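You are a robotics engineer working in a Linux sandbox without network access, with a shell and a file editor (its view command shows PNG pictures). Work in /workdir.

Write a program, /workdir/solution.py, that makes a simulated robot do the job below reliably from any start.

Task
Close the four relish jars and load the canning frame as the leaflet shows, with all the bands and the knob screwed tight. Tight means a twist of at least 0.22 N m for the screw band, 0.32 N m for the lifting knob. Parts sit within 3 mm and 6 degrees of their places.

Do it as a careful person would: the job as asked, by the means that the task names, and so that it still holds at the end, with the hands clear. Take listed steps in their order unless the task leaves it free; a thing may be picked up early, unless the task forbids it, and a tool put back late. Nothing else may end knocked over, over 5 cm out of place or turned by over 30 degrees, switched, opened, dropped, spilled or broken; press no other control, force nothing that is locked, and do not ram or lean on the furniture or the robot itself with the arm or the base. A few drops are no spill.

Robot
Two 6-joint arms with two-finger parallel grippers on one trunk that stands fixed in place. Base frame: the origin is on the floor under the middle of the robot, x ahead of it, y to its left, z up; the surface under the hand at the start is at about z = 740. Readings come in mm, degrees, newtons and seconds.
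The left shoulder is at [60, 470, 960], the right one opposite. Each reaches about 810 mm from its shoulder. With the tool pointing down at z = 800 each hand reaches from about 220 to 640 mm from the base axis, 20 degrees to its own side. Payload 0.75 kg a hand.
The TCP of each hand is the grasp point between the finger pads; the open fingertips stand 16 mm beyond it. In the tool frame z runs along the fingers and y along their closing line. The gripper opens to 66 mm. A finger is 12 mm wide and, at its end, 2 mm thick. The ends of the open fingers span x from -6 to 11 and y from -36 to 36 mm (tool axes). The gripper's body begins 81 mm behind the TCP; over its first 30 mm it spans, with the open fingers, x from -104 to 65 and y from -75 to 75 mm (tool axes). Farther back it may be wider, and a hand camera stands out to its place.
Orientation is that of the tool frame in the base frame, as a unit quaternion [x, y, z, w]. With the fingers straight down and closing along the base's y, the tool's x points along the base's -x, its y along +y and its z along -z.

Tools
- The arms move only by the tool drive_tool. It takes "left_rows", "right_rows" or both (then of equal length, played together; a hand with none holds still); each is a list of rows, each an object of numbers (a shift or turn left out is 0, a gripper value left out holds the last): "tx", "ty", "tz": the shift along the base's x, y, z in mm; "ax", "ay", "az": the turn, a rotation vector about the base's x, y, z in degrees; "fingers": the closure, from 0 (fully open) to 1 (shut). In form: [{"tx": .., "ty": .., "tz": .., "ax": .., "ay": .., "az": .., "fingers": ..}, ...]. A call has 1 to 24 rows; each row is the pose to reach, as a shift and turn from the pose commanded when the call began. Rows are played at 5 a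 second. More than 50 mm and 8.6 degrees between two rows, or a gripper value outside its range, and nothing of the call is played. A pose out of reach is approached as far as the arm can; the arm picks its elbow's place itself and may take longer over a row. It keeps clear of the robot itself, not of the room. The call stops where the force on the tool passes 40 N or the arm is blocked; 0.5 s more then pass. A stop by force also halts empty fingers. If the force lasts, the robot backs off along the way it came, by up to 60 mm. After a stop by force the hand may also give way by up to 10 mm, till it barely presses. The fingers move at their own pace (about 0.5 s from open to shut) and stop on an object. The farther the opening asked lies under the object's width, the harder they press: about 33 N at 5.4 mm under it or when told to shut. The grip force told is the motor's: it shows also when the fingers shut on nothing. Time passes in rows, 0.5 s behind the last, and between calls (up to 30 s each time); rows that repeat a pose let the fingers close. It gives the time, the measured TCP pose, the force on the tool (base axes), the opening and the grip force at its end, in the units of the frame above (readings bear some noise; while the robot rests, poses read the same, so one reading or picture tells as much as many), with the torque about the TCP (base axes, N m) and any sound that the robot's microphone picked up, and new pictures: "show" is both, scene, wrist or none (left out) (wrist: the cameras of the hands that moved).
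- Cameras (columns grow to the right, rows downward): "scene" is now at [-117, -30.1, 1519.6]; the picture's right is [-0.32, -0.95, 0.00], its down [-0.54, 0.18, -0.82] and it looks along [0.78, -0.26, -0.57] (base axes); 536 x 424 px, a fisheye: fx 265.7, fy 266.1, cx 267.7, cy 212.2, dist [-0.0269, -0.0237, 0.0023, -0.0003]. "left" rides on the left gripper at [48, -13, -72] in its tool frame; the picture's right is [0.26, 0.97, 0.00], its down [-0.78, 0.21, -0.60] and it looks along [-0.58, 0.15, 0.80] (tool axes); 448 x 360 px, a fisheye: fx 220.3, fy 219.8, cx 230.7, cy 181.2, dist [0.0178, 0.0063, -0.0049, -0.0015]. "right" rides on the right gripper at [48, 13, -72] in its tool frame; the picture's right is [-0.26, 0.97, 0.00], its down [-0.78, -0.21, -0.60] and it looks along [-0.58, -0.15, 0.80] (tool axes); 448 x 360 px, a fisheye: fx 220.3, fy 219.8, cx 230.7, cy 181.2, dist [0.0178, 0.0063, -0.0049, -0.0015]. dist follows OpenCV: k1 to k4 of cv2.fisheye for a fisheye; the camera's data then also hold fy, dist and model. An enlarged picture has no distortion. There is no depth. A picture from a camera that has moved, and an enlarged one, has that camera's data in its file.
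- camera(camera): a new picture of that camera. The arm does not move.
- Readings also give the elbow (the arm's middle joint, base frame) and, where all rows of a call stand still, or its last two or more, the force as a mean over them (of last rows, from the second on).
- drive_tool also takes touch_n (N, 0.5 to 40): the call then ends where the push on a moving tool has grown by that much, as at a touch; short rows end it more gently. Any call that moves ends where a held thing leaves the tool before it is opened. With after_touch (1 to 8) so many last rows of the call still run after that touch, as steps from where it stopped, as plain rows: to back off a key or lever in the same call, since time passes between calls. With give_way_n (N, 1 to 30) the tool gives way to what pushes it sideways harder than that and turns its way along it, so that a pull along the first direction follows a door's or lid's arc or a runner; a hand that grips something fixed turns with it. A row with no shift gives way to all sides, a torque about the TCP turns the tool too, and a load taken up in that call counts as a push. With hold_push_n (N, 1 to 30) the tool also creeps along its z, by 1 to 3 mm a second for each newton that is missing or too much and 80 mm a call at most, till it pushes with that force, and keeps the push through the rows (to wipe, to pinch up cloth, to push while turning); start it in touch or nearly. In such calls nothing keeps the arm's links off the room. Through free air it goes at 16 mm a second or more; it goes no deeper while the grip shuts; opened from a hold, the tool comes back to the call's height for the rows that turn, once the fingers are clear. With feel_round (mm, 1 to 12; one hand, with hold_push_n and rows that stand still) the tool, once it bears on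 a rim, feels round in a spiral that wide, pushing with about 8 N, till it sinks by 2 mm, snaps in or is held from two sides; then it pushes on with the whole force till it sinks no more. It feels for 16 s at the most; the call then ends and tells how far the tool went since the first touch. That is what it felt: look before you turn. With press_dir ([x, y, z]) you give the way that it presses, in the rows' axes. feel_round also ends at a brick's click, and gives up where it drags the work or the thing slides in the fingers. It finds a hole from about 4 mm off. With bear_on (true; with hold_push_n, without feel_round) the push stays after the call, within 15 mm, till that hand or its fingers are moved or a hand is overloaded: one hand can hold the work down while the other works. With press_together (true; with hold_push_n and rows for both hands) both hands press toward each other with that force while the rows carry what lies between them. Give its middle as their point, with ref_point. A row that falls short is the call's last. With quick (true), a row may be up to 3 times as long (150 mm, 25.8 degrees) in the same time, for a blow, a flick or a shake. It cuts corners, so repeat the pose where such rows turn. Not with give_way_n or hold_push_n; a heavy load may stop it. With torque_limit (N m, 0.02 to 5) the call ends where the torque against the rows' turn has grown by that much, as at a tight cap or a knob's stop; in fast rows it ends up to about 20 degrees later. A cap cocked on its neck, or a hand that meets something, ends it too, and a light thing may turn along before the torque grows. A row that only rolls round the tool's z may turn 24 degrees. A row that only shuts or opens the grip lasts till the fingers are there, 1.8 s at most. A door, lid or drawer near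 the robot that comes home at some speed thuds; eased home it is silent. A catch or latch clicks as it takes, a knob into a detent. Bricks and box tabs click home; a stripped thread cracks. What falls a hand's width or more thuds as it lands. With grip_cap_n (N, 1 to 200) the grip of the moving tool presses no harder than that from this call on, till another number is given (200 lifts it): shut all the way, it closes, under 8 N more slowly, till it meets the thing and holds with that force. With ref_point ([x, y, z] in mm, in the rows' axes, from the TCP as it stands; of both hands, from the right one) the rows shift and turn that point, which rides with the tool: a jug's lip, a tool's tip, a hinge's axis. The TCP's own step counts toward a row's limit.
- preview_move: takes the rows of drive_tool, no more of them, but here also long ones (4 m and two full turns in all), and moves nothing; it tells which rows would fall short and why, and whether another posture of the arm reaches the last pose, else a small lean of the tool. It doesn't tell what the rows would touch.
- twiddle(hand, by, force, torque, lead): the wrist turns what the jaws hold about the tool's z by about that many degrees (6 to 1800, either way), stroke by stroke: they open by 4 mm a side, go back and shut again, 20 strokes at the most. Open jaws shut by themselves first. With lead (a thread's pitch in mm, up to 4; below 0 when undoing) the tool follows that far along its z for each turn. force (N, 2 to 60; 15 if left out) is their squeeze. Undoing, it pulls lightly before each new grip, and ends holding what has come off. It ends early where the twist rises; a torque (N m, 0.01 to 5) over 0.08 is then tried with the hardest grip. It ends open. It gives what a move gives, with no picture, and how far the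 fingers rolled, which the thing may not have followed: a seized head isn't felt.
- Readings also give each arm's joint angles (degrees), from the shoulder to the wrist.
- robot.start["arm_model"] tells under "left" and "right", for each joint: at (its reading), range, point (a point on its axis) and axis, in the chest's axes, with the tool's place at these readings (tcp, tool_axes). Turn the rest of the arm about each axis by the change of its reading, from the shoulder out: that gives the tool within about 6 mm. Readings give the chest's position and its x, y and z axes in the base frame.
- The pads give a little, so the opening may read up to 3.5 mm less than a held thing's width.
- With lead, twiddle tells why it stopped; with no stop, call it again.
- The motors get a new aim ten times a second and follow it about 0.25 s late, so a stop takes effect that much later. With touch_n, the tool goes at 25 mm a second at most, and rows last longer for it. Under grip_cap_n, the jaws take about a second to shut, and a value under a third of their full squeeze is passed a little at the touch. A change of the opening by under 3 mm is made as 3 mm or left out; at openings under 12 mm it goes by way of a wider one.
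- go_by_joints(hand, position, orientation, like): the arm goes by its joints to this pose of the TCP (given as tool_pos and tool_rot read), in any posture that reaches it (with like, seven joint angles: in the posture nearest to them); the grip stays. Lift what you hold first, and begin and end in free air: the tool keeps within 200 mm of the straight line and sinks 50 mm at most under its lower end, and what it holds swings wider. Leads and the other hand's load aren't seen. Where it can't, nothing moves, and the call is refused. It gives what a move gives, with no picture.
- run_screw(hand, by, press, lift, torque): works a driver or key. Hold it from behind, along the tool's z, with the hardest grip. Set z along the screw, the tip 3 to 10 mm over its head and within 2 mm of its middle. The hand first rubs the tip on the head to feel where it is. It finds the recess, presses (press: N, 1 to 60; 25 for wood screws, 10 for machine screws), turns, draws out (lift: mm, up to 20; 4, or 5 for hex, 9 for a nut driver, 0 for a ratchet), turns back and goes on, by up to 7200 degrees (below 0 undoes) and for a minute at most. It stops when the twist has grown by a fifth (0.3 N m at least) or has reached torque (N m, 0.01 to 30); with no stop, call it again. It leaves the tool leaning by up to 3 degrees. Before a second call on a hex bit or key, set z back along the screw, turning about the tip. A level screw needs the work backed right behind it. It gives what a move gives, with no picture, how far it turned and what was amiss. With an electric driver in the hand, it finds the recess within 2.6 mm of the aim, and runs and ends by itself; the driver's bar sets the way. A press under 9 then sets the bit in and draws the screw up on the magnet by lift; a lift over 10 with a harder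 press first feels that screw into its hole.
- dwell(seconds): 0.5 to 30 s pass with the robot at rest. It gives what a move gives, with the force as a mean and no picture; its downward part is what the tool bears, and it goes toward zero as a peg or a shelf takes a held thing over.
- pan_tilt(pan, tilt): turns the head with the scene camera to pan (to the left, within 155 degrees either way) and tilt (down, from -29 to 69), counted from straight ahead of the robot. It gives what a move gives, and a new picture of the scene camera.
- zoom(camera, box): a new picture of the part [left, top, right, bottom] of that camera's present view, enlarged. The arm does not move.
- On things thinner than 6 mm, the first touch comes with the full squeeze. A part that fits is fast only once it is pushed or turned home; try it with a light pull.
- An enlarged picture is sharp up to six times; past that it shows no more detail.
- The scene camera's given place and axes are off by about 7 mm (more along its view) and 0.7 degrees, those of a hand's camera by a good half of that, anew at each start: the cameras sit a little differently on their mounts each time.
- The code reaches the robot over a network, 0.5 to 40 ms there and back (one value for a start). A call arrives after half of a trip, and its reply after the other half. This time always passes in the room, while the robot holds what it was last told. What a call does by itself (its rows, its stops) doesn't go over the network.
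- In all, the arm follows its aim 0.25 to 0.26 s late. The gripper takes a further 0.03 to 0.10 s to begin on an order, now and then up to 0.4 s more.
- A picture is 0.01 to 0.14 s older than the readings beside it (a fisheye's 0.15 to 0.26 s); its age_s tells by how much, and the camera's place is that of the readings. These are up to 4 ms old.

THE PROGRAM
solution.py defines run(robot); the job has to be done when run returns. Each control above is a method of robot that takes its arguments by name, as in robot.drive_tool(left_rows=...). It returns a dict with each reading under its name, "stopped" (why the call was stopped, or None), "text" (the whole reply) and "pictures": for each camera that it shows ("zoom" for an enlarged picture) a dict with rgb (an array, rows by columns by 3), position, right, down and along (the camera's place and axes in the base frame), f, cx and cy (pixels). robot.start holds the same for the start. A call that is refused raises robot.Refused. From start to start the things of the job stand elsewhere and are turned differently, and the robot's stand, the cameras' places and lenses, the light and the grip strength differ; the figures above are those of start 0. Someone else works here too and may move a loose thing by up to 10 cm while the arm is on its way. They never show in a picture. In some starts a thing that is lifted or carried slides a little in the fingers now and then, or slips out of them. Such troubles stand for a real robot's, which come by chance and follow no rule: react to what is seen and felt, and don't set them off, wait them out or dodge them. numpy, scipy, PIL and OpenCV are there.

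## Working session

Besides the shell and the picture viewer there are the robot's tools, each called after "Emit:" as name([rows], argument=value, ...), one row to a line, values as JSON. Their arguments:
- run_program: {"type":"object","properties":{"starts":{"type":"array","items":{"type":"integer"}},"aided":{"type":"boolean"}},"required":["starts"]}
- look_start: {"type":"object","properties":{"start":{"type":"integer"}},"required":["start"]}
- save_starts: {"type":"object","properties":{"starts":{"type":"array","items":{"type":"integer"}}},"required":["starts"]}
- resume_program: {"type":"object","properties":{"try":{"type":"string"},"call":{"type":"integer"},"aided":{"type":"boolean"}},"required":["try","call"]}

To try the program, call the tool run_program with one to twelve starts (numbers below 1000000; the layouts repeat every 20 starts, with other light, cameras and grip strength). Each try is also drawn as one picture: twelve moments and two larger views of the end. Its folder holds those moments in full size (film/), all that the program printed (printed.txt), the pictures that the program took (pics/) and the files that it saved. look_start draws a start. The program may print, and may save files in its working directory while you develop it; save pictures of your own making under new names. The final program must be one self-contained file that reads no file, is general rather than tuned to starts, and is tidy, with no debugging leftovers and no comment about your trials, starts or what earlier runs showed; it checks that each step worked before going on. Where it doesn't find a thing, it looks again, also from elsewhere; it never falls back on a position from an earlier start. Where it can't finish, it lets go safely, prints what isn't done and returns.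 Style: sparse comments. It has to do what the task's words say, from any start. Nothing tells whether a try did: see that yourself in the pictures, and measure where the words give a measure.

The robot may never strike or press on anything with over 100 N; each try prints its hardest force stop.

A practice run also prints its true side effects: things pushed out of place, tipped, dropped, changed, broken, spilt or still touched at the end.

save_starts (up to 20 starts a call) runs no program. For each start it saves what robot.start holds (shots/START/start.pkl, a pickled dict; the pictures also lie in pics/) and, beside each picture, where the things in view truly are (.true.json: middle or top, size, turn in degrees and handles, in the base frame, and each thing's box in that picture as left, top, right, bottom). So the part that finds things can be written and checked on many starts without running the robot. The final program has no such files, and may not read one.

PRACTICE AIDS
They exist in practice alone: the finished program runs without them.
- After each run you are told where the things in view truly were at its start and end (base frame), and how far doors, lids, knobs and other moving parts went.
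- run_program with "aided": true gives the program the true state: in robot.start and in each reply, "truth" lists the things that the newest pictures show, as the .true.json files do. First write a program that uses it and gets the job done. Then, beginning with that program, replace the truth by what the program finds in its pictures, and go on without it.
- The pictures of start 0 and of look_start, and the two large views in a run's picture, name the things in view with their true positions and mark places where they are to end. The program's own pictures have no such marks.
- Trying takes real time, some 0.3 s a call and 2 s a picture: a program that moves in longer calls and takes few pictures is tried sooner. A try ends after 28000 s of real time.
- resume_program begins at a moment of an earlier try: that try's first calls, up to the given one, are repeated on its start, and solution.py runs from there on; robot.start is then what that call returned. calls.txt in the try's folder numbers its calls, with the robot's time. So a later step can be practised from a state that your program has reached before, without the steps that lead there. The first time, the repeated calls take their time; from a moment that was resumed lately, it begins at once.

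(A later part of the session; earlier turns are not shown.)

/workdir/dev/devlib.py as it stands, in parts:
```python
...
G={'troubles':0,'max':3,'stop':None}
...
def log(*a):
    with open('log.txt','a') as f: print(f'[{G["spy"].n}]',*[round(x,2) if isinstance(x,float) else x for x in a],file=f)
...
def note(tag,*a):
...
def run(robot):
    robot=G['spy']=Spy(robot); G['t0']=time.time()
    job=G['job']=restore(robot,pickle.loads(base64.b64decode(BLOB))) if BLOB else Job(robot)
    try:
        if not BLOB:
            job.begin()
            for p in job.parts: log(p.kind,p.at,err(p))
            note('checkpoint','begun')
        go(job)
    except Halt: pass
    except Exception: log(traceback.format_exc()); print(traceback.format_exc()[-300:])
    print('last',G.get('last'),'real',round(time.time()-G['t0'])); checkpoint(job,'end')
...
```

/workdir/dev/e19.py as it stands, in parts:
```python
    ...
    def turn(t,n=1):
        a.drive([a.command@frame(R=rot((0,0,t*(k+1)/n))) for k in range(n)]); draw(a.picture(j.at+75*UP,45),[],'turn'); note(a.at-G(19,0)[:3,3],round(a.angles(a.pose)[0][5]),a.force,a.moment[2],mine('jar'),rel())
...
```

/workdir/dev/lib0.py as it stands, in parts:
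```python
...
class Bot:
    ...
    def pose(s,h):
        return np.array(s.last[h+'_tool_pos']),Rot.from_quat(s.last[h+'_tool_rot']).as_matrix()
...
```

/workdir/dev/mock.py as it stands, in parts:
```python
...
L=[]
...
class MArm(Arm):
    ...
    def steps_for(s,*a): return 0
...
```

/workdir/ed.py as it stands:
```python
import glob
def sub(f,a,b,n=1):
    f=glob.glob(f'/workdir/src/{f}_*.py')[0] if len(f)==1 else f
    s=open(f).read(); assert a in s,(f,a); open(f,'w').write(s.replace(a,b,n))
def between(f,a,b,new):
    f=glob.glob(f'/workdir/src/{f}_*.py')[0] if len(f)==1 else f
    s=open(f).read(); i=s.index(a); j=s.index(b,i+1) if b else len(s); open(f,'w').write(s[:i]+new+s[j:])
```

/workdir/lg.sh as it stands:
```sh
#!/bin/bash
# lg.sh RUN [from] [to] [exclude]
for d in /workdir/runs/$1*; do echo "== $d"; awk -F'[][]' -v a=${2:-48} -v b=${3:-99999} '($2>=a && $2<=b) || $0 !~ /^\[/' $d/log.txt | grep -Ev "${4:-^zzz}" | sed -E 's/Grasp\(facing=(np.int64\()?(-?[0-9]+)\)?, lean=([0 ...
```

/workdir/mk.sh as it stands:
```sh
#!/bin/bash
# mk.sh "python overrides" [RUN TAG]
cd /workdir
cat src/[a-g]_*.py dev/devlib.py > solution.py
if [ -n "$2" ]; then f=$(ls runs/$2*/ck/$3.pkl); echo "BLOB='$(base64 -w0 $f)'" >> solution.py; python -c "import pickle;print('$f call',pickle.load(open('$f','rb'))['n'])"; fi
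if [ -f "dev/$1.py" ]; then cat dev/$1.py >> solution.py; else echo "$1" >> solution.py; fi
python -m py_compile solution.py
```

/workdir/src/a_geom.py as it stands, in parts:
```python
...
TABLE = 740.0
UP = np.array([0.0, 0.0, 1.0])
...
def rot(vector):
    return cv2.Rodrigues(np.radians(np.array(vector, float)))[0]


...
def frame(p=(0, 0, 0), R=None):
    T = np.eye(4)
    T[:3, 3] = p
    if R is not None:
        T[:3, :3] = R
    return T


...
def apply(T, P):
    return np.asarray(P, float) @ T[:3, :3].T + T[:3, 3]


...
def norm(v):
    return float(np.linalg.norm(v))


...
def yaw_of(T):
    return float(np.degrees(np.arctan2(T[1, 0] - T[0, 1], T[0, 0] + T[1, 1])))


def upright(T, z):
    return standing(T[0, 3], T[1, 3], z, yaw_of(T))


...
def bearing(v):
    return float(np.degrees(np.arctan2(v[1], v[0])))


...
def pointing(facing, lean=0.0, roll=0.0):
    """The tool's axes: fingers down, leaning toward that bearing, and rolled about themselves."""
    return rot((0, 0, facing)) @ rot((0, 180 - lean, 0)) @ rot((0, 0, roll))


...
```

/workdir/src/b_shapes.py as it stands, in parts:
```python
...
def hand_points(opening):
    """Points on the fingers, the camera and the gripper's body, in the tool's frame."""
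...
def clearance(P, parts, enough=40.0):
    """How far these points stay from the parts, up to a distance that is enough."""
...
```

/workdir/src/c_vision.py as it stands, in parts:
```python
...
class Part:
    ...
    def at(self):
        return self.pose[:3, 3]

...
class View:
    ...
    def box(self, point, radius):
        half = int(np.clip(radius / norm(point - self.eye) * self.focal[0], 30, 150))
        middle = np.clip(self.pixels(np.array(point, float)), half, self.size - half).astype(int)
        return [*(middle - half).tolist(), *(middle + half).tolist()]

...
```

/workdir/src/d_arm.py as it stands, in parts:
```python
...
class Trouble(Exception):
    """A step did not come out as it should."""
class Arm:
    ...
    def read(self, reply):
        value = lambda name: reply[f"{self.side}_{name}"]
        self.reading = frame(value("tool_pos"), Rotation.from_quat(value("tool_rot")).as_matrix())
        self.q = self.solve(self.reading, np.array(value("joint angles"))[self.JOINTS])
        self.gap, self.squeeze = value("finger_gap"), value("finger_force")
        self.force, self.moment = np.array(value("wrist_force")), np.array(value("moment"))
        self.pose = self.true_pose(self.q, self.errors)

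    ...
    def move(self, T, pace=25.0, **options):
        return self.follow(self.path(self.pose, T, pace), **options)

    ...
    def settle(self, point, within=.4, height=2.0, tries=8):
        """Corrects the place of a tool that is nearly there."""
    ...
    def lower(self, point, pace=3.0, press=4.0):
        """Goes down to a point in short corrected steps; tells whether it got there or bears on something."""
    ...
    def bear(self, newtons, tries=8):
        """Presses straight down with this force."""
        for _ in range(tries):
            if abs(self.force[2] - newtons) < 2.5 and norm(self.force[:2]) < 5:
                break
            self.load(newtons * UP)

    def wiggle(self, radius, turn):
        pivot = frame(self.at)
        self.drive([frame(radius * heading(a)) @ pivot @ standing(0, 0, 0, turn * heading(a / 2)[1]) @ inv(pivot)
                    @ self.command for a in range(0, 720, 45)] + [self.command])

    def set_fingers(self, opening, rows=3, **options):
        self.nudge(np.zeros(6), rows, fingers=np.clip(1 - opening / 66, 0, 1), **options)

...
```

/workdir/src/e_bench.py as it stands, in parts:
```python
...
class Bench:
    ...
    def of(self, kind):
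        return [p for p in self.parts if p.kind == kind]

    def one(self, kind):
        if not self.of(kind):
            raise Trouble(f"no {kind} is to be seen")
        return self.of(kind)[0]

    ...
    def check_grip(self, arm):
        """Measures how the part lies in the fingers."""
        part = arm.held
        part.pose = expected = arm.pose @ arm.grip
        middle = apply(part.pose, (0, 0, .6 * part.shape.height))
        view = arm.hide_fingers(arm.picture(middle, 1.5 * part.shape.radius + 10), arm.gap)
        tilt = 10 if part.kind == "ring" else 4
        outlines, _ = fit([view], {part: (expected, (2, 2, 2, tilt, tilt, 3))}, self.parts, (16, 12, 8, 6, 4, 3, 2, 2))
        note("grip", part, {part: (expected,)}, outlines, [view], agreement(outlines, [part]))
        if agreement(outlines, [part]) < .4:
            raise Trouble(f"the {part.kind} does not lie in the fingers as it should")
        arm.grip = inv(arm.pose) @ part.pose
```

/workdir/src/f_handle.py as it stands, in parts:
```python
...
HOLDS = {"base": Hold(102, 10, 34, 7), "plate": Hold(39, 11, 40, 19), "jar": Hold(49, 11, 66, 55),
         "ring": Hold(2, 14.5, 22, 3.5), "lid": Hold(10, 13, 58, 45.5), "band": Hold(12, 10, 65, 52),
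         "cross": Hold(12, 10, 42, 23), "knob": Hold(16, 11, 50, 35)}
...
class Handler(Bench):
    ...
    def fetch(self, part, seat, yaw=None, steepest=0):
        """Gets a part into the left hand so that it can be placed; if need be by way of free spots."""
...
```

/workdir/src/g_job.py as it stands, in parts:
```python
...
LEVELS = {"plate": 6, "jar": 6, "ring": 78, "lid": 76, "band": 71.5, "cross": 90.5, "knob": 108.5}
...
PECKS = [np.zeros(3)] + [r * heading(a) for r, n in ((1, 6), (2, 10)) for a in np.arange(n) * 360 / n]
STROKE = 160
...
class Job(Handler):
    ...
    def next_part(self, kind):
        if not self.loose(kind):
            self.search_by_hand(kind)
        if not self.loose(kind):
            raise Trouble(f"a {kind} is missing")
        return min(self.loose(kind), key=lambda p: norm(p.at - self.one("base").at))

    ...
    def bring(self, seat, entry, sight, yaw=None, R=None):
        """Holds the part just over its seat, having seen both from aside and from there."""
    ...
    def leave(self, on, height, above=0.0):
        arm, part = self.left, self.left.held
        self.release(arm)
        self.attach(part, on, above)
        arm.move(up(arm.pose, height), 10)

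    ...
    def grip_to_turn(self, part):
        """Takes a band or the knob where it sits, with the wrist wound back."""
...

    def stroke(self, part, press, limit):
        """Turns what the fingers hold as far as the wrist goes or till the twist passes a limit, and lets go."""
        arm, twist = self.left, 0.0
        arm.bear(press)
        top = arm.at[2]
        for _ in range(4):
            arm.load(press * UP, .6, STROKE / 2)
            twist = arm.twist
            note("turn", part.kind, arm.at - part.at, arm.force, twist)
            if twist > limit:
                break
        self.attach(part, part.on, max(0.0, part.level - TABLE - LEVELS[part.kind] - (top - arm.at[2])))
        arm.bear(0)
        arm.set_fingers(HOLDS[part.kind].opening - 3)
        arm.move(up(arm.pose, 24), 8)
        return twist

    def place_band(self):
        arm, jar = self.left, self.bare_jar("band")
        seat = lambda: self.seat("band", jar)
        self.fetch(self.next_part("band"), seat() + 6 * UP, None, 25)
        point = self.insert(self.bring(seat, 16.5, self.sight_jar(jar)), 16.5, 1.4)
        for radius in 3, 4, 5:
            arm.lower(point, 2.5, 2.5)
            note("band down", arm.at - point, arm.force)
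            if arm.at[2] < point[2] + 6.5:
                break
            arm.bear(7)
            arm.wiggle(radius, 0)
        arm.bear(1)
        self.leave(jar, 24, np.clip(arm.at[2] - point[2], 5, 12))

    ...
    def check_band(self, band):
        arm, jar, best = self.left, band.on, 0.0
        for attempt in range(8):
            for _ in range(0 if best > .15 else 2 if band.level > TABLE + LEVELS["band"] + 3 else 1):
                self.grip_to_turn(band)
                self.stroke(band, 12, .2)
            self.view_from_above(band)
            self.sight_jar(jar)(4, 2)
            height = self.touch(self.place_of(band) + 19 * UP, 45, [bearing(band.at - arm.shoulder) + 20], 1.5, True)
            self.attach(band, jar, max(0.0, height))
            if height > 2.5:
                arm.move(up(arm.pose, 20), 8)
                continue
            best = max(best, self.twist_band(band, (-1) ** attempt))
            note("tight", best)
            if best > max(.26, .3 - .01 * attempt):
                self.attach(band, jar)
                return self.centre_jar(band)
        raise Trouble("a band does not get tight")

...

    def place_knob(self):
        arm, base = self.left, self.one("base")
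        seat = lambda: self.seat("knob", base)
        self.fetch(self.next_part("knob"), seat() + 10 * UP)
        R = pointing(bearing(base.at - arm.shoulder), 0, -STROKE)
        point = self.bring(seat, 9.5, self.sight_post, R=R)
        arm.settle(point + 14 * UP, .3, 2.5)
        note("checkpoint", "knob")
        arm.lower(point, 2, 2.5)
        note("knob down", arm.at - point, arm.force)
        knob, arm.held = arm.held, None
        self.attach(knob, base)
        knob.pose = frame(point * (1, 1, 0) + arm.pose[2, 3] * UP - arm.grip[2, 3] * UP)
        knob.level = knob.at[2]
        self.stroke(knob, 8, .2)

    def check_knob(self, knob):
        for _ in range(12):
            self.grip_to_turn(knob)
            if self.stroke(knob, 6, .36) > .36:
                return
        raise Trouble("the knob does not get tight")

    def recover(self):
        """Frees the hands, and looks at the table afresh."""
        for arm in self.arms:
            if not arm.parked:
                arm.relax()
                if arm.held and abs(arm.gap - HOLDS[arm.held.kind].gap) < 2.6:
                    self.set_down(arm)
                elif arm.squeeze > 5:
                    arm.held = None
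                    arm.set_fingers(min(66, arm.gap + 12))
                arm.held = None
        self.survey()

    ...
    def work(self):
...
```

```bash
cd /workdir && cat tr.py | head -30; python - <<'E'
import pickle,glob,numpy as np
np.set_printoptions(precision=1,suppress=True)
def load(f):
    out=[]
    with open(f,'rb') as h:
        while True:
            try: out.append(pickle.load(h))
            except EOFError: return out
for run in ['057_start2','054_start2','050_start2','046_start7']:
    T=load(f'runs/{run}/trace.pkl'); up=[];dn=[]
    for a,b in zip(T,T[1:]):
        d=b['pose'][2,3]-a['pose'][2,3]
        if b['side']=='left' and b['stack'][-3:-1]==['follow','drive'] or 'move' in b['stack']:
            if 5<d<40 and np.linalg.norm(b['pose'][:2,3]-a['pose'][:2,3])<6: up.append((d,b['force'][2]))
        if 'lower' in b['stack'] and d<-1.5: dn.append(b['force'][2])
    up=np.array(up); print(run,len(up),'up Fz',np.percentile(up[:,1],[0,25,50,75,100]),'down',np.percentile(dn,[0,25,50,75,100]))
    print(np.round(up[:14,0],1))
E
```

```text
import sys,glob,pickle,numpy as np
np.set_printoptions(precision=1,suppress=True,linewidth=220,sign=' ',floatmode='fixed')
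def load(run):
    run=sorted(glob.glob('/workdir/runs/*'))[-1] if run=='-' else glob.glob(f'/workdir/runs/{run}*')[0]
    f=open(run+'/trace.pkl','rb'); T=[]
    try:
        while True: T.append(pickle.load(f))
    except EOFError: return T
if __name__=='__main__':
    a,b=int(sys.argv[2]),int(sys.argv[3])
    for d in load(sys.argv[1]):
        if a<=d['n']<=b:
            st=[s for s in d['stack'] if s not in('drive','call','nudge','follow','<lambda>')]
            print(d['n'],st[-1][:7].ljust(7),d['at'],'F',d['force'],'lag',(d['qc']-d['q']+d['sag']),f"Mz {d['moment'][2]:.2f} gap {d['gap']:.0f}")
057_start2 12 up Fz [-3.5 -3.  -2.5 -1.9  2.4] down [-0.9  0.8  1.3  1.7  4.9]
[24.2 27.1 26.2 32.8 28.6 22.2 26.8 27.8 24.7 31.  32.3 24.3]
054_start2 27 up Fz [-4.7 -3.  -2.5 -2.2 -1.1] down [0.  1.  1.4 1.8 3.2]
[25.8 26.7 24.2 24.9 23.   6.3 24.  18.2 22.5 26.  28.8 27.3 10.3 11. ]
050_start2 27 up Fz [-3.6 -2.8 -2.4 -2.1 -1.6] down [-0.4  0.9  1.4  1.9 11.3]
[24.7 23.5 20.6 29.8 30.7 24.4 24.6 29.2 27.5 26.7 22.5 19.5 29.3 28.4]
046_start7 7 up Fz [-5.9 -5.2 -4.9 -3.7  0.1] down [-1.1 -0.1  1.3  1.9  4. ]
[21.4 35.9 25.8 26.  21.2 30.5 21.2]
```

```bash
cd /workdir && python - <<'E'
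from ed import *
sub('e','tilt = 10 if part.kind == "ring" else 4','tilt = {"ring": 10, "knob": 1}.get(part.kind, 4)')
between('g','    def stroke(self','    def place_band','''    def turn(self, part, press, limit, steps):
        """Turns what the fingers hold as far as the wrist goes, or till the twist passes a limit."""
        arm = self.left
        arm.bear(press)
        top = arm.at[2]
        for _ in range(steps):
            arm.load(press * UP, .6, 2 * STROKE / steps)
            note("turn", part.kind, arm.at - part.at, arm.force, arm.twist)
            if arm.twist > limit:
                break
        part.level = max(part.level - max(0.0, top - arm.at[2]), TABLE + LEVELS[part.kind])

    def let_go(self, part):
        arm = self.left
        arm.bear(0)
        arm.set_fingers(HOLDS[part.kind].opening - 3)
        part.pose = upright(part.pose, part.level)
        arm.move(up(arm.pose, 24), 8)

''')
sub('g','''                self.stroke(band, 12, .2)
''','''                self.turn(band, 12, .2, 4)
                self.let_go(band)
''')
between('g','    def place_knob','    def recover','''    def place_knob(self):
        """Starts the knob on its thread, and lets go only once it holds against a light pull."""
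        arm, base, knob = self.left, self.one("base"), self.next_part("knob")
        seat = lambda: self.seat("knob", base)
        self.fetch(knob, seat() + 10 * UP)
        for peck in PECKS[:7]:
            point = self.bring(seat, 9.5, self.sight_post, R=pointing(bearing(base.at - arm.shoulder), 0, -STROKE))
            arm.settle(point + 1.3 * peck + 14 * UP, .3, 2.5)
            note("checkpoint", "knob")
            arm.lower(point + 1.3 * peck, 2, 2.5)
            note("knob down", arm.at - point, arm.force)
            self.turn(knob, 6, .4, 4)
            if arm.held_down():
                arm.bear(0)
                self.leave(base, 24, 4)
                knob.pose = frame(seat() + 4 * UP)
                return
        raise Trouble("the knob does not take the thread")

    def check_knob(self, knob):
        arm = self.left
        for _ in range(12):
            self.grip_to_turn(knob)
            self.turn(knob, 12, .4, 8)
            twist = arm.twist
            if twist > .4:
                arm.load(12 * UP, .6, 8)
                twist = arm.twist
            note("tight", twist, knob.level - TABLE)
            self.let_go(knob)
            if twist > .4:
                return
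        raise Trouble("the knob does not get tight")

''')
sub('d','''    def wiggle(self''','''    def held_down(self):
        """Whether what the fingers hold withstands a light pull."""
        start = self.at[2]
        for _ in range(5):
            self.load(-10 * UP)
            note("pull", self.at[2] - start, self.force)
            if self.at[2] > start + 4.5:
                return False
        return True

    def wiggle(self''')
E
cat > dev/x1.py <<'E'
def go(job):
    arm=job.left; job.fetch=lambda *a:None; job.next_part=lambda k:arm.held
    job.work()
E
./mk.sh x1 057_start2 knob
```

```text
runs/057_start2/ck/knob.pkl call 1660
```

Emit:
resume_program(try="057_start2", call=1660, aided=true)

```text
start 2: the program crashed; ended at 1991 s after 13 calls; force stops 0; side effects: rack knob is still touched; picture: runs/061_start2/film.png
truly, at the start (base frame, mm): canning frame base middle [556.0, -20.0, 799.0], turned -95.0 degrees; jar spacer plate middle [578.0, 177.0, 765.0], turned -83.0 degrees; corn relish jar middle [726.0, 340.0, 778.0], turned 140.0 degrees; sealing ring middle [430.0, 224.0, 742.0], turned -100.0 degrees; jar lid middle [406.0, -493.0, 746.0], turned -99.0 degrees; corn relish jar middle [494.0, 443.0, 778.0], turned 149.0 degrees; sealing ring middle [425.0, 87.0, 750.0], turned -90.0 degrees; jar lid middle [526.0, -505.0, 746.0], turned 17.0 degrees; corn relish jar middle [603.0, 322.0, 778.0], turned -8.0 degrees; sealing ring middle [425.0, 9.0, 750.0], turned -90.0 degrees; jar lid middle [439.0, -377.0, 746.0], turned 67.0 degrees; corn relish jar middle [417.0, 334.0, 778.0], turned -170.0 degrees; sealing ring middle [423.0, -65.0, 750.0], turned -84.0 degrees; jar lid middle [490.0, -254.0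, 746.0], turned 4.0 degrees; hold-down cross middle [630.0, -230.0, 749.0], turned -90.0 degrees; screw band middle [403.0, -171.0, 749.0], turned -19.0 degrees
truly, at the end (base frame, mm): canning frame base middle [517.0, 337.0, 799.0], turned -97.0 degrees; jar spacer plate middle [517.0, 336.0, 771.0], turned 173.0 degrees; corn relish jar middle [553.0, 290.0, 784.0], turned -70.0 degrees; jar lid middle [563.0, 371.0, 822.0], turned 83.0 degrees; corn relish jar middle [563.0, 371.0, 784.0], turned -60.0 degrees; jar lid middle [553.0, 290.0, 822.0], turned -121.0 degrees; corn relish jar middle [472.0, 301.0, 784.0], turned 173.0 degrees; jar lid middle [472.0, 302.0, 822.0], turned -114.0 degrees; corn relish jar middle [482.0, 382.0, 784.0], turned -10.0 degrees; jar lid middle [482.0, 382.0, 822.0], turned -142.0 degrees; hold-down cross middle [517.0, 336.0, 839.0], turned -8.0 degrees; screw band middle [482.0, 382.0, 821.0], turned 97.0 degrees; screw band middle [472.0, 301.0, 821.0], turned 34.0 degrees; screw band middle [563.0, 371.0, 821.0], turned 24.0 degrees; screw band middle [553.0, 290.0, 821.0], turned -53.0 degrees; lifting knob middle [517.0, 335.0, 874.0], turned -164.0 degrees
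s('ck',exist_ok=True); pickle.dump(d,open(f'ck/{tag}.pkl','wb')); log('CHECKPOINT',tag,f'clock {b.robot.clock} real {time.time()-G["t0"]:.0f}'); G['last']=tag
                                     ~~~~~~~~~~~^^^^^^^^^^^^^^^^^^^^^^^^^^^^^^
AttributeError: Can't get local object 'go.<locals>.<lambda>'

last None real 16
Traceback (most recent call last):
  File "solution.py", line 2022, in run
    print('last',G.get('last'),'real',round(time.time()-G['t0'])); checkpoint(job,'end')
                                                                   ~~~~~~~~~~^^^^^^^^^^^
  File "solution.py", line 1985, in checkpoint
    os.makedirs('ck',exist_ok=True); pickle.dump(d,open(f'ck/{tag}.pkl','wb')); log('CHECKPOINT',tag,f'clock {b.robot.clock} real {time.time()-G["t0"]:.0f}'); G['last']=tag
                                     ~~~~~~~~~~~^^^^^^^^^^^^^^^^^^^^^^^^^^^^^^
AttributeError: Can't get local object 'go.<locals>.<lambda>'
```

```bash
cd /workdir; ./lg.sh 061 1660 99999 | cut -c1-150 | awk '!/ turn / || NR%4==0' | head -90
```

```text
== /workdir/runs/061_start2
[1662] m base 0.65 [0.3 0.2 1.1 0. ] err [0.1 7.2 1.1] yaw -0.2 | held 0.87 [-0.2 0.3 0.4] err [-0.3 8.1 2.1] tilt 4/0
[1664] m base 0.73 [-0. -0.2 0.3 -0.1] err [-0.2 7.2 0.3] yaw -0.3 | held 0.80 [0.2 -0.4 -0.4] err [-0.1 7.8 1.8] tilt 4/0
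[1673] Traceback (most recent call last):
 File "solution.py", line 2019, in run
 go(job)
 ~~^^^^^
 File "solution.py", line 2044, in go
 job.work()
 ~~~~~~~~^^
 File "solution.py", line 1924, in work
 self.advance(kind)
 ~~~~~~~~~~~~^^^^^^
 File "solution.py", line 1910, in advance
 getattr(self, f"place_{kind}")()
 ~~~~~~~~~~~~~~~~~~~~~~~~~~~~~~^^
 File "solution.py", line 1859, in place_knob
 note("checkpoint", "knob")
 ~~~~^^^^^^^^^^^^^^^^^^^^^^
 File "solution.py", line 1974, in note
 checkpoint(G['job'],a[0])
 ~~~~~~~~~~^^^^^^^^^^^^^^^
 File "solution.py", line 1985, in checkpoint
 os.makedirs('ck',exist_ok=True); pickle.dump(d,open(f'ck/{tag}.pkl','wb')); log('CHECKPOINT',tag,f'clock {b.robot.clock} real {time.time()-G["t0"]:.0
 ~~~~~~~~~~~^^^^^^^^^^^^^^^^^^^^^^^^^^^^^^
AttributeError: Can't get local object 'go.<locals>.<lambda>'
```

```bash
cd /workdir && cat > dev/x1.py <<'E'
def go(job):
    arm=job.left; Job.fetch=lambda *a:None; Job.next_part=lambda s,k:arm.held
    job.work()
E
./mk.sh x1 057_start2 knob
```

```text
runs/057_start2/ck/knob.pkl call 1660
```

Emit:
resume_program(try="057_start2", call=1660, aided=true)

```text
start 2: the program ran to its end; ended at 2159 s after 137 calls; force stops 0; side effects: none; picture: runs/062_start2/film.png
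truly, at the start (base frame, mm): canning frame base middle [556.0, -20.0, 799.0], turned -95.0 degrees; jar spacer plate middle [578.0, 177.0, 765.0], turned -83.0 degrees; corn relish jar middle [726.0, 340.0, 778.0], turned 140.0 degrees; sealing ring middle [430.0, 224.0, 742.0], turned -100.0 degrees; jar lid middle [406.0, -493.0, 746.0], turned -99.0 degrees; corn relish jar middle [494.0, 443.0, 778.0], turned 149.0 degrees; sealing ring middle [425.0, 87.0, 750.0], turned -90.0 degrees; jar lid middle [526.0, -505.0, 746.0], turned 17.0 degrees; corn relish jar middle [603.0, 322.0, 778.0], turned -8.0 degrees; sealing ring middle [425.0, 9.0, 750.0], turned -90.0 degrees; jar lid middle [439.0, -377.0, 746.0], turned 67.0 degrees; corn relish jar middle [417.0, 334.0, 778.0], turned -170.0 degrees; sealing ring middle [423.0, -65.0, 750.0], turned -84.0 degrees; jar lid middle [490.0, -254.0, 746.0], turned 4.0 degrees; hold-down cross middle [630.0, -230.0, 749.0], turned -90.0 degrees; screw band middle [403.0, -171.0, 749.0], turned -19.0 degrees
truly, at the end (base frame, mm): canning frame base middle [515.0, 336.0, 799.0], turned -97.0 degrees; jar spacer plate middle [515.0, 335.0, 771.0], turned 173.0 degrees; corn relish jar middle [551.0, 290.0, 784.0], turned -69.0 degrees; jar lid middle [560.0, 371.0, 822.0], turned 84.0 degrees; corn relish jar middle [561.0, 371.0, 784.0], turned -59.0 degrees; jar lid middle [551.0, 290.0, 822.0], turned -121.0 degrees; corn relish jar middle [470.0, 301.0, 784.0], turned 174.0 degrees; jar lid middle [470.0, 301.0, 822.0], turned -114.0 degrees; corn relish jar middle [480.0, 381.0, 784.0], turned -9.0 degrees; jar lid middle [480.0, 381.0, 822.0], turned -141.0 degrees; hold-down cross middle [515.0, 336.0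, 839.0], turned -7.0 degrees; screw band middle [480.0, 381.0, 821.0], turned 97.0 degrees; screw band middle [470.0, 301.0, 821.0], turned 35.0 degrees; screw band middle [561.0, 371.0, 821.0], turned 25.0 degrees; screw band middle [551.0, 290.0, 821.0], turned -52.0 degrees; lifting knob middle [515.0, 336.0, 861.0], turned -164.0 degrees
last knob1 real 411
```

```bash
cd /workdir; ./lg.sh 062 1660 99999 | cut -c1-150 | awk '!/ turn / || NR%4==0' | head -90
```

```text
== /workdir/runs/062_start2
[1662] m base 0.65 [0.3 0.2 1.1 0. ] err [0.1 7.2 1.1] yaw -0.2 | held 0.87 [-0.2 0.3 0.4] err [-0.3 8.1 2.1] tilt 4/0
[1664] m base 0.74 [-0. -0.2 0.6 -0.1] err [-0.3 7.2 0.6] yaw -0.3 | held 0.78 [0.1 -0.3 -0.4] err [0. 8.3 2. ] tilt 4/1
[1672] CHECKPOINT knob clock 1990.4 real 15
[1672] JUDGE jars/base 1.3 1.7 0.8 1.0 | jars/plate 0.4 0.8 1.0 0.8 | plate 1.0 z771.0 t0 y0 | cross 1.0 z839.0 t0 y-1 | knob 2.0 z873.0 t0 y23 | lid 
[1674] knob down [0.7 0. 10.3] [-1.9 2. 14.8]
[1678] turn knob [1.1 0.4 -16. ] [-0.8 0.5 3.5] 0.02
[1681] pull -0.0 [-1.6 0. 0.4]
[1682] pull 0.09 [-6.4 1.4 -9.5]
[1683] pull -0.12 [0.9 0.4 -15.7]
[1684] pull -0.11 [0.9 1. -11.5]
[1685] pull -0.11 [-3.2 0.4 -11.5]
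[1693] m base 0.72 [-0.7 -0.6 1.2 0.6] err [-0.9 7.5 1.2] yaw 0.3
[1702] regrip knob [-0. 0.8 -0.2] 34.4 0.0
[1706] turn knob [2.8 0.3 10.5] [-1.3 1.2 6.7] 0.01
[1710] turn knob [0.4 -1.4 9.5] [-4. 1.5 10.8] 0.03
[1711] tight 0.06 111.23
[1720] m base 0.73 [-0. -0.4 1.2 0.1] err [-0.9 7.1 1.2] yaw 0.4
[1729] regrip knob [-0.4 0.9 -1.4] 34.4 0.0
[1740] turn knob [3.5 -0.8 8.8] [-1.1 0. 10.3] 0.08
[1744] turn knob [-0.4 -0.1 7.7] [-1.3 0.6 9. ] 0.04
[1744] tight 0.04 109.53
[1751] m base 0.70 [-0.1 0. 1.1 0. ] err [-1. 8.2 1.1] yaw 0.4
[1758] regrip knob [-0.1 0.7 -2.3] 34.2 0.0
[1760] turn knob [1.2 1.4 8.7] [2.1 -0.8 11.2] 0.08
[1764] turn knob [3. -1.9 7.8] [-3.2 0.3 15.8] 0.04
[1767] tight 0.04 108.5
[1774] m base 0.71 [-0.5 -0.1 1.2 -0.1] err [-0.5 8.1 1.2] yaw 0.3
[1781] regrip knob [0.4 0.6 -0.3] 34.2 0.0
[1785] turn knob [2.9 1.5 10.1] [7.1 -1.5 15. ] 0.05
[1788] tight 0.95 108.5
[1791] CHECKPOINT knob1 clock 2154.8 real 405
[1791] JUDGE jars/base 0.4 0.8 1.0 1.0 | jars/plate 0.8 0.4 1.8 0.8 | plate 1.0 z771.0 t0 y0 | cross 0.0 z839.0 t0 y0 | knob 0.0 z861.0 t0 y23 | lid 0
[1797] stock [1, 4, 4, 1, 4, 1, 4, 1]
[1797] CHECKPOINT end clock 2158.9 real 411
[1797] JUDGE jars/base 0.4 0.8 1.0 1.0 | jars/plate 0.8 0.4 1.8 0.8 | plate 1.0 z771.0 t0 y0 | cross 0.0 z839.0 t0 y0 | knob 0.0 z861.0 t0 y23 | lid 0
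```

```bash
cd /workdir && cat dev/mock.py allmock.sh; ls shots | head -30
```

```text
import os,glob,json,pickle,sys,time,traceback
for f in sorted(glob.glob('src/[a-g]_*.py')): exec(open(f).read())
exec(open('dev/util.py').read())
V=len(sys.argv)==2
L=[]
judge=lambda:0
def note(tag,*a):
    if V and tag in('fetch','drag','trouble'): print(tag,*a)
    if tag=='fetch': L.append(f"{a[0][0]}{'' if a[3] else a[2][0].upper()}{a[4].lean:.0f}")
    if tag=='drag': L.append(f"DRAG{a[2][0]}{a[3].lean:.0f}>{norm((a[0]+a[1])[:2]-(60,470)):.0f}")
    if tag=='trouble' and 'no way' in str(a[0]):
        tb=a[0].__traceback__
        while tb.tb_next: tb=tb.tb_next
        v=tb.tb_frame.f_locals; arm=v['arm']
        L.append(str([(k,X[:3,3].round(),arm.angles(X)[0][3:].round(),round(arm.angles(X)[1]),round(clearance(apply(X,v['points']),v['self'].of('rails'),9))) for k,X in(('from',arm.pose),('start',v['start']),('end',v['end']),('T',v['T']))]).replace('array','')+str([f.name for f in traceback.extract_tb(a[0].__traceback__)][2:]))
    if tag=='trouble': L.append(f'!!{a[0]}'); raise SystemError
class MArm(Arm):
    def follow(s,path,rest=1,fingers=None):
        if fingers is not None: s.gap=66*(1-fingers)
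        for T in path:
            if s.strain(T,1)==np.inf: L.append(f'?reach{s.angles(T)[0][3:].round()},{s.angles(T)[1]:.0f}'); break
        for T in path[:-3]:
            if s.job.dragging: break
            O=[p for p in s.job.parts if p is not s.held and not(s.held and s.held.kind in('plate','cross','knob') and p.kind=='base') and not (s.held and s.held.kind=='jar' and p.kind in('plate',))]
            c=[(clearance(apply(T,s.points()),[p],5),p.kind) for p in O]
            if min(c)[0]<-.5: L.append(f'?hit:{min(c)[1]}{min(c)[0]:.0f}:{traceback.extract_stack()[-2].name}/{traceback.extract_stack()[-3].name}'); break
        s.pose=path[-1]
    def jump(s,T): s.pose=T
    def settle(s,p,*a): s.pose=frame(p-s.at)@s.pose
    def lower(s,p,*a):
        p=p.copy(); n=traceback.extract_stack()[-2].name; p[2]+={'set_down':7,'push_home':5,'touch':5}.get(n,0); s.settle(p); return True
    def bear(s,*a): pass
    wiggle=relax=nudge=load=bear
    def steps_for(s,*a): return 0
    def set_fingers(s,o,*a):
        s.gap=o or HOLDS[s.job.kind].gap; s.job.dragging=(o==0 and s.job.kind=='base')
class MJob(Job):
    dragging=False
    def look(s,*a,**k): pass
    def check_grip(s,arm): arm.held.pose=arm.pose@arm.grip
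    def close_on(s,arm,part,*a): s.kind=part.kind; return super().close_on(arm,part,*a)
    def grip_to_turn(s,part): s.kind=part.kind; super().grip_to_turn(part)
    def misfit(s,part,*a,**k): return np.zeros(3),UP
    def compare(s,*a,**k): return 1
    def survey(s): 
        for a in s.arms: s.park(a)
    def stroke(s,*a):
        s.left.pose=s.left.pose@frame(R=rot((0,0,2*STROKE)))
        for t in range(0,360,30):
            c=clearance(apply(s.left.pose@frame(R=rot((0,0,t))),hand_points(53)),s.of('rails'),5)
            if c<4: L.append(f'?sweep{c:.0f}'); break
        s.attach(a[0],a[0].on); s.left.gap=HOLDS[a[0].kind].opening-3; s.left.pose=up(s.left.pose,24); return .5
    def twist_band(s,band,side): s.left.pose=up(s.left.pose,20); return .4
class R: pass
for n in map(int,sys.argv[1:]):
    r=R(); r.start=pickle.load(open(f'shots/{n}/start.pkl','rb'))
    T=[]
    for f in glob.glob(f'shots/{n}/pics/*.true.json'):
        d=json.load(open(f)); d=d if isinstance(d,list) else d.get('things',d)
        for p in truth_parts([t for t in d if t['name'] in KIND]):
            if all(norm(p.at-q.at)>2 for q in T): T.append(p)
    j=MJob(r); j.left,j.right=j.arms=tuple(MArm(r,s) for s in('left','right'))
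    for a in j.arms: a.job=j; a.parked=True
    m=np.mean([p.at for p in T if p.kind=='ring'],0); c=[p.at for p in T if p.kind=='cross'][0]
    rails=Part('rails',standing(round((m[0]-425)/50)*50+425,m[1]-8)); j.parts=[rails]+T
    rng=np.random.default_rng(n)
    for p in T:
        if p.kind=='ring' and p.tilt>3: p.pose=nudged(up(p.pose,5),np.r_[0,0,0,0,p.tilt*np.sign(p.at[0]-rails.at[0]),0])
    for k,cnt in j.COUNTS.items():
        while len(j.of(k))<cnt:
            p=Part(k,standing(*(rails.at[:2]+rng.uniform((-25,-560),(300,-200)))))
            if clearance(apply(p.pose,BULKS[k].points),j.parts)>22 and norm(p.at[:2]-(60,-470))<705: j.parts.append(p)
    L.clear(); t=time.time()
    a=topview(j,str(n))
    try:
        for a_ in j.arms[::-1]:
            a_.picture=lambda: a_.pose
            L.append('sw'+','.join(f"{norm((X[:3,3]-a_.shoulder)[:2]):.0f}" for X in list(j.sweep(a_))))
        if not os.environ.get('DRY'): j.work()
    except SystemError: pass
    print(n,rails.at[:2].round(),f'{time.time()-t:.0f}s',' '.join(L),j.one('base').at[:2].round(),flush=True)
    cv2.imwrite(f'tmp/lay{n}a.png',a); cv2.imwrite(f'tmp/lay{n}b.png',topview(j,str(n)))
#!/bin/bash
cd /workdir; export OMP_NUM_THREADS=1 OPENBLAS_NUM_THREADS=1
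(timeout 570 python dev/mock.py 0 1 2 3 4 5 6 7 8 9 > tmp/m1.txt 2>&1 &  timeout 570 python dev/mock.py 10 11 12 13 14 15 16 17 18 19 > tmp/m2.txt 2>&1; wait); cat tmp/m1.txt tmp/m2.txt | cut -c1-${1:-700}
0
1
10
11
12
13
14
15
16
17
18
19
2
3
4
5
6
7
8
9
```

```bash
cd /workdir && python - <<'E'
s=open('dev/mock.py').read()
a=s.index('    def stroke(s,*a):'); b=s.index('    def twist_band')
s=s[:a]+'''    def turn(s,part,*a):
        s.left.pose=s.left.pose@frame(R=rot((0,0,2*STROKE)))
        for t in range(0,360,30):
            c=clearance(apply(s.left.pose@frame(R=rot((0,0,t))),hand_points(53)),s.of('rails'),5)
            if c<4: L.append(f'?sweep{c:.0f}'); break
        part.level=TABLE+LEVELS[part.kind]
    def let_go(s,part): s.left.gap=HOLDS[part.kind].opening-3; s.left.pose=up(s.left.pose,24); part.pose=upright(part.pose,part.level)
'''+s[b:]
s=s.replace("    def steps_for(s,*a): return 0\n","    def steps_for(s,*a): return 0\n    twist=.5\n    def held_down(s): return True\n")
open('dev/mock.py','w').write(s)
E
./allmock.sh 420
```

```text
0 [425.  40.] 58s sw480,420,570,560,400,500 sw480,420,570,560,400,500 DRAGl35>665 p25 DRAGl25>535 j0 j0 DRAGl0>449 jL10 j0 jL30 j0 r0 r0 r0 r0 rL15 r0 rL25 r0 lR15 l20 lR15 l20 lR15 l20 lR15 l20 bR15 b20 bR15 b20 bR15 b20 bR25 b15 cR30 cL20 c10 kR15 kL20 k0 [486. 327.]
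1 [425. -11.] 65s sw480,420,545,560,400,500 sw480,420,570,560,400,500 DRAGr25>717 p45 DRAGl45>607 j0 j10 j20 j25 DRAGl20>495 DRAGl0>466 r0 r0 r0 r0 rL20 r0 rR15 rL20 r0 lR15 l20 lR15 l20 lR15 l20 lR20 l20 bR20 b20 bR15 b20 bR20 b20 bR15 b20 cR30 cL20 c10 kR15 kL20 k0 [509. 345.]
2 [425.  56.] 56s sw480,420,570,560,400,500 sw480,420,570,560,400,500 p35 DRAGl35>570 j0 j0 DRAGl0>531 j0 DRAGl0>474 jL30 j0 r0 r0 r0 rL25 r0 lR15 l20 lR15 l20 lR15 l20 lR15 l20 bR15 b25 bR15 b20 bR15 b20 bR15 b20 cR30 cL25 c10 kR15 kL20 k0 [516. 340.]
3 [425. 111.] 6s sw480,420,570,560,400,500 sw480,420,570,560,400,500 DRAGl40>681 p30 DRAGl30>542 j0 DRAGl0>517 j0 j0 DRAGl0>471 !!the jar is out of reach [524. 388.]
4 [425. 134.] 51s sw480,420,570,560,400,500 sw480,420,570,560,400,500 DRAGl30>636 p20 DRAGl20>517 j0 j0 DRAGl0>474 jL15 j0 jL40 j0 r0 r0 r0 rL15 r0 r0 lR0 l20 lR0 l20 lR30 l15 lR0 l20 bR0 b20 bR10 b20 bR0 b20 bR30 b15 cR30 cL25 c10 kR35 kL10 k0 [525. 380.]
5 [425. 182.] 39s sw480,420,570,560,400,500 sw480,420,545,560,400,500 DRAGl15>594 p10 DRAGl10>513 j0 j0 j0 DRAGl0>470 j0 r0 rL15 r0 rL15 r0 r0 r0 l15 lR10 l10 lR10 l10 lR10 l10 b25 bR0 b10 bR0 b10 bR20 b10 cR35 c10 kR20 kL10 k0 [527. 414.]
6 [375.  83.] 55s sw480,420,520,560,400,500 sw480,420,520,560,400,500 DRAGl30>619 p15 DRAGl20>506 j0 j0 DRAGl0>457 j0 j0 r0 r0 r0 rL15 r0 rL15 r0 lR10 l15 lR10 l15 lR10 l15 lR10 l15 bR10 b15 bR10 b15 bR10 b15 bR10 b15 cR25 c10 kR25 k0 [495. 330.]
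7 [425. 157.] 44s sw480,420,570,560,400,500 sw480,420,570,560,400,500 DRAGl25>625 p15 DRAGl25>544 j0 DRAGl0>493 j0 jL15 j0 jL30 j0 DRAGl0>473 r0 ?hit:rails-1:move/take r0 r0 r0 r0 r0 r0 l20 lR0 l15 lR0 l15 lR0 l15 bR10 b15 bR20 b15 bR35 b10 bR0 b15 cR30 cL20 c10 kR0 kL15 k0 [532. 438.]
8 [425.  -2.] 59s sw480,420,570,560,400,500 sw480,420,570,560,400,500 DRAGr30>714 p45 DRAGl40>569 j0 j0 j10 DRAGl10>472 jL35 j0 r0 r0 rL10 r0 rL20 r0 rL35 r0 lR20 l15 lR20 l15 lR20 l15 lR20 l15 bR20 b15 bR25 b15 bR20 b15 bR25 b15 cR35 cL15 c0 kR20 kL15 k0 [511. 332.]
9 [425.  56.] 49s sw480,420,570,560,400,500 sw480,420,570,560,400,500 DRAGr35>700 p40 DRAGl40>567 j0 DRAGl0>543 j0 j10 DRAGl0>474 jL20 j0 r0 r0 r0 r0 r0 rL20 r0 lR15 l20 lR15 l20 lR15 l20 lR30 l15 bR15 b25 bR15 b20 bR15 b20 bR20 b20 cR30 cL20 c10 kR15 kL20 k0 [514. 334.]
10 [425. 152.] 44s sw480,420,570,560,400,500 sw480,420,570,560,400,500 DRAGl25>612 p10 DRAGl10>558 j0 DRAGl0>522 j0 DRAGl0>486 j0 jL10 j0 r0 rL15 r0 r0 r0 r0 l15 lR35 l10 lR0 l15 lR10 l15 bR10 b15 bR0 b15 bR25 b15 bR0 b15 cR35 cL20 c10 kR0 kL15 k0 [542. 406.]
11 [325.  40.] 48s sw480,420,470,460,400,500 sw480,420,470,535,400,500 DRAGr15>596 p10 DRAGl15>468 j0 j0 j0 j0 DRAGl0>441 r0 r0 r0 r0 r0 r0 r0 lR0 l10 lR0 l10 lR0 l10 lR0 l10 bR0 b10 bR0 b10 bR0 b10 bR0 b10 cR10 c10 kR10 k0 [477. 327.]
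12 [325.  41.] 53s sw480,420,470,460,400,500 sw480,420,470,535,400,500 DRAGr15>620 p15 DRAGl15>510 j0 j0 j0 j0 DRAGl0>455 r0 r0 r0 r0 rR10 r0 lR0 l10 lR0 l10 lR0 l10 lR0 l10 bR0 b10 bR0 b10 bR0 b10 bR0 b10 cR10 c10 kR10 k0 [492. 328.]
13 [375.  84.] 45s sw480,420,520,560,400,500 sw480,420,520,560,400,500 DRAGr30>619 p15 DRAGl20>509 j0 j0 j0 DRAGl0>475 jL15 j0 r0 r0 r0 r0 r0 l25 l15 lR10 l15 lR10 l15 bR20 b10 bR10 b15 bR10 b15 bR10 b15 cR25 c10 kR25 k0 [513. 328.]
14 [325. -22.] 57s sw480,420,445,535,400,500 sw480,420,470,560,400,500 DRAGr0>659 p25 DRAGl30>481 j0 j0 j0 j0 DRAGl0>431 r0 r0 r0 r0 rR10 r0 lR0 l10 lR0 l10 lR0 l10 lR0 l10 bR0 b10 bR0 b10 bR0 b10 bR0 b10 cR15 c10 kR10 k0 [468. 330.]
15 [425. 105.] 53s sw480,420,570,560,400,500 sw480,420,570,560,400,500 DRAGl25>645 p20 DRAGl35>582 j0 j0 j15 j20 DRAGl10>549 DRAGl0>469 r0 r0 r0 r0 rL15 r0 l25 lR20 l15 lR20 l15 lR20 l15 bR25 b15 bR25 b15 bR20 b15 bR20 b15 cR35 cL15 c10 kR20 kL15 k0 [528. 439.]
16 [375.  54.] 58s sw480,420,520,535,400,500 sw480,420,520,560,400,500 DRAGl25>642 p20 DRAGl20>527 j0 j0 j0 DRAGl0>468 jL10 j0 r0 r0 r0 r0 r0 rL20 r0 lR10 l10 lR10 l10 lR10 l10 lR10 l10 bR10 b10 bR10 b10 bR10 b10 bR10 b10 cR30 c10 kR25 k0 [506. 329.]
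17 [425.  44.] 54s sw480,420,570,560,400,500 sw480,420,570,560,400,500 DRAGr40>709 p40 DRAGl40>575 j0 j0 DRAGl0>474 j0 jL35 j0 r0 r0 r0 r0 r0 r0 rL25 r0 lR15 l20 lR15 l20 lR15 l20 lR15 l20 bR15 b20 bR20 b20 bR25 b15 bR20 b20 cR30 cL20 c10 kR15 kL20 k0 [521. 358.]
18 [425.  35.] 53s sw480,420,570,560,400,500 sw480,420,570,560,400,500 p40 DRAGl40>539 j0 j0 DRAGl0>469 jL20 j0 jL45 j0 r0 r0 r0 r0 rL25 r0 lR20 l15 lR20 l15 lR20 l15 lR20 l15 bR20 b15 bR20 b15 bR20 b15 bR25 b15 cR35 cL15 c10 kR20 kL15 k0 [507. 328.]
19 [375. 112.] 49s sw480,420,545,560,400,500 sw480,420,545,410,400,500 p15 DRAGl20>504 j0 j0 DRAGl0>461 j0 j0 r0 r0 rL15 r0 rL15 r0 r0 l20 lR0 l15 lR0 l15 lR0 l15 bR0 b15 bR0 b15 bR20 b10 bR0 b15 cR25 c10 kR0 kL15 k0 [500. 333.]
```

View /workdir/tmp/lay3b.png

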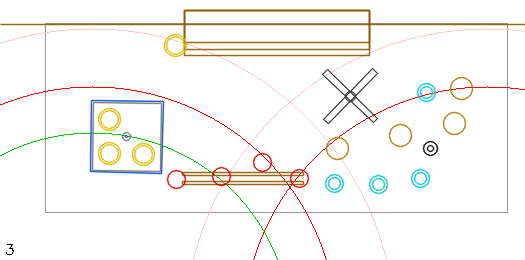

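```bash
cd /workdir && python dev/mock.py 3 | cut -c1-250; python - <<'E'
import json,glob
for f in glob.glob('/workdir/shots/3/pics/*scene*.true.json'):
    d=json.load(open(f)); d=d if isinstance(d,list) else d.get('things',d)
    for t in d:
        if 'jar' in t['name'] and 'lid' not in t['name'] or 'leaf' in t['name']: print(t['name'],t['centre'])
E
```

```text
drag [614.  28. 740.] [-20.  20.   0.] left Grasp(facing=np.int64(-45), lean=40, roll=0, side=0) [array([-20.,  20.,   0.])]
fetch plate [606. 242. 740.] left True Grasp(facing=np.int64(-45), lean=30, roll=0, side=0)
drag [594.  48. 740.] [-20. 250.   0.] left Grasp(facing=np.int64(-45), lean=30, roll=0, side=0) [array([-20., 250.,   0.])]
fetch jar [428. 436. 740.] left True Grasp(facing=np.int64(0), lean=0, roll=0, side=0)
drag [574. 298. 740.] [-30. -10.   0.] left Grasp(facing=np.int64(-15), lean=0, roll=0, side=0) [array([-30., -10.,   0.])]
fetch jar [523. 503. 740.] left True Grasp(facing=np.int64(0), lean=0, roll=0, side=0)
fetch jar [631. 430. 740.] left True Grasp(facing=np.int64(0), lean=0, roll=0, side=0)
drag [544. 288. 740.] [-20. 100.   0.] left Grasp(facing=np.int64(-15), lean=0, roll=0, side=0) [array([60,  0,  0]), array([-20., 100.,   0.])]
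trouble the jar is out of reach
3 [425. 111.] 6s sw480,420,570,560,400,500 sw480,420,570,560,400,500 DRAGl40>681 p30 DRAGl30>542 j0 DRAGl0>517 j0 j0 DRAGl0>471 !!the jar is out of reach [524. 388.]
jar spacer plate [606.0, 242.0, 765.0]
corn relish jar [742.0, 272.0, 778.0]
corn relish jar [523.0, 503.0, 778.0]
corn relish jar [631.0, 430.0, 778.0]
corn relish jar [428.0, 436.0, 778.0]
```

```bash
cd /workdir && ls shots/3/pics; python - <<'E'
import cv2
im=cv2.imread('/workdir/shots/3/pics/000_scene.png'); print(im.shape)
cv2.imwrite('/workdir/tmp/a.png',cv2.resize(im,None,fx=2,fy=2,interpolation=cv2.INTER_CUBIC))
E
grep -o "canning leaflet[^;]*" -r runs/*/printed.txt 2>/dev/null | head -3; python - <<'E'
import json,glob
for n in range(20):
  for f in glob.glob(f'/workdir/shots/{n}/pics/*.true.json'):
    d=json.load(open(f)); d=d if isinstance(d,list) else d.get('things',d)
    for t in d:
        if 'leaf' in t['name']: print(n,t['centre'],t['size'],t['yaw'],t.get('tilt'))
E
```

```text
000_left.json
000_left.png
000_left.true.json
000_right.json
000_right.png
000_right.true.json
000_scene.json
000_scene.png
000_scene.true.json
(424, 536, 3)
runs/019_start2/printed.txt:canning leaflet'
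```

View /workdir/tmp/a.png

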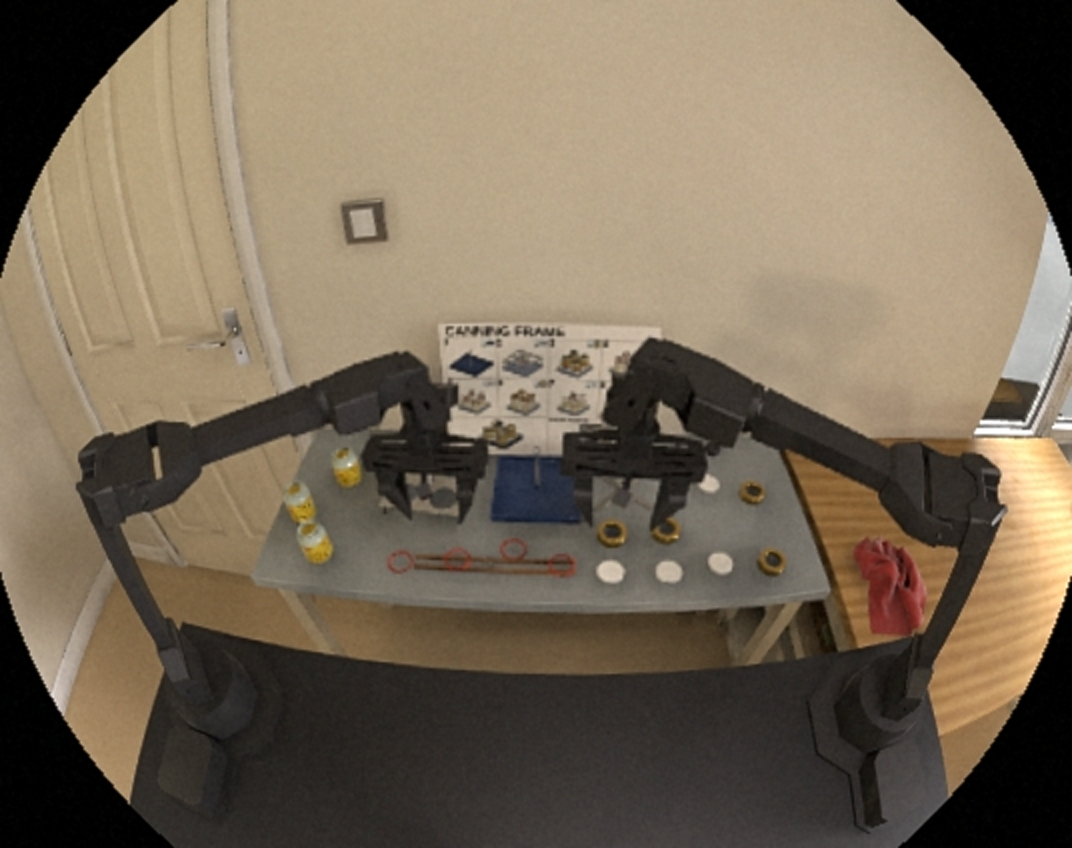

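```bash
cd /workdir && grep -rhoE "'name': 'canning leaflet'[^}]*}" runs/*/printed.txt runs/*/log.txt 2>/dev/null | sort | uniq | head -5; grep -rh "leaflet" runs/019_start2/printed.txt | cut -c1-400 | head -3; grep -rl leaflet start0 shots pics 2>/dev/null | head; grep -h "^\[[0-9]*\] rails" runs/04[0-9]*/log.txt | sort | uniq | head -20
```

```text
KeyError: 'canning leaflet'
[47] rails [424.5  55.6 740. ] 
[47] rails [424.8  55.2 740. ] 
[47] rails [426.7 148.6 740. ] 
[47] rails [426.8 161.9 740. ] 
[48] rails [321.8  51.9 740. ] 
```

```bash
cd /workdir && cat >> dev/devlib.py <<'E'
def leaflet(job):
    r=job.one('rails'); job.robot.zoom(camera='scene',box=job.head.lens.box(r.at+(330,100,200),60))
    log('LEAF',[(np.array(t['centre'])-r.at,t['size'],t['yaw'],t.get('tilt'),t.get('foot_top_z')) for t in G['spy'].truth or [] if 'leaf' in t['name']],r.at,yaw_of(r.pose))
E
sed -i "s/            note('checkpoint','begun')/            leaflet(job); note('checkpoint','begun')/" dev/devlib.py
./mk.sh "G['stop']='ring1'; G['max']=3"
```

```text
(no output)
```

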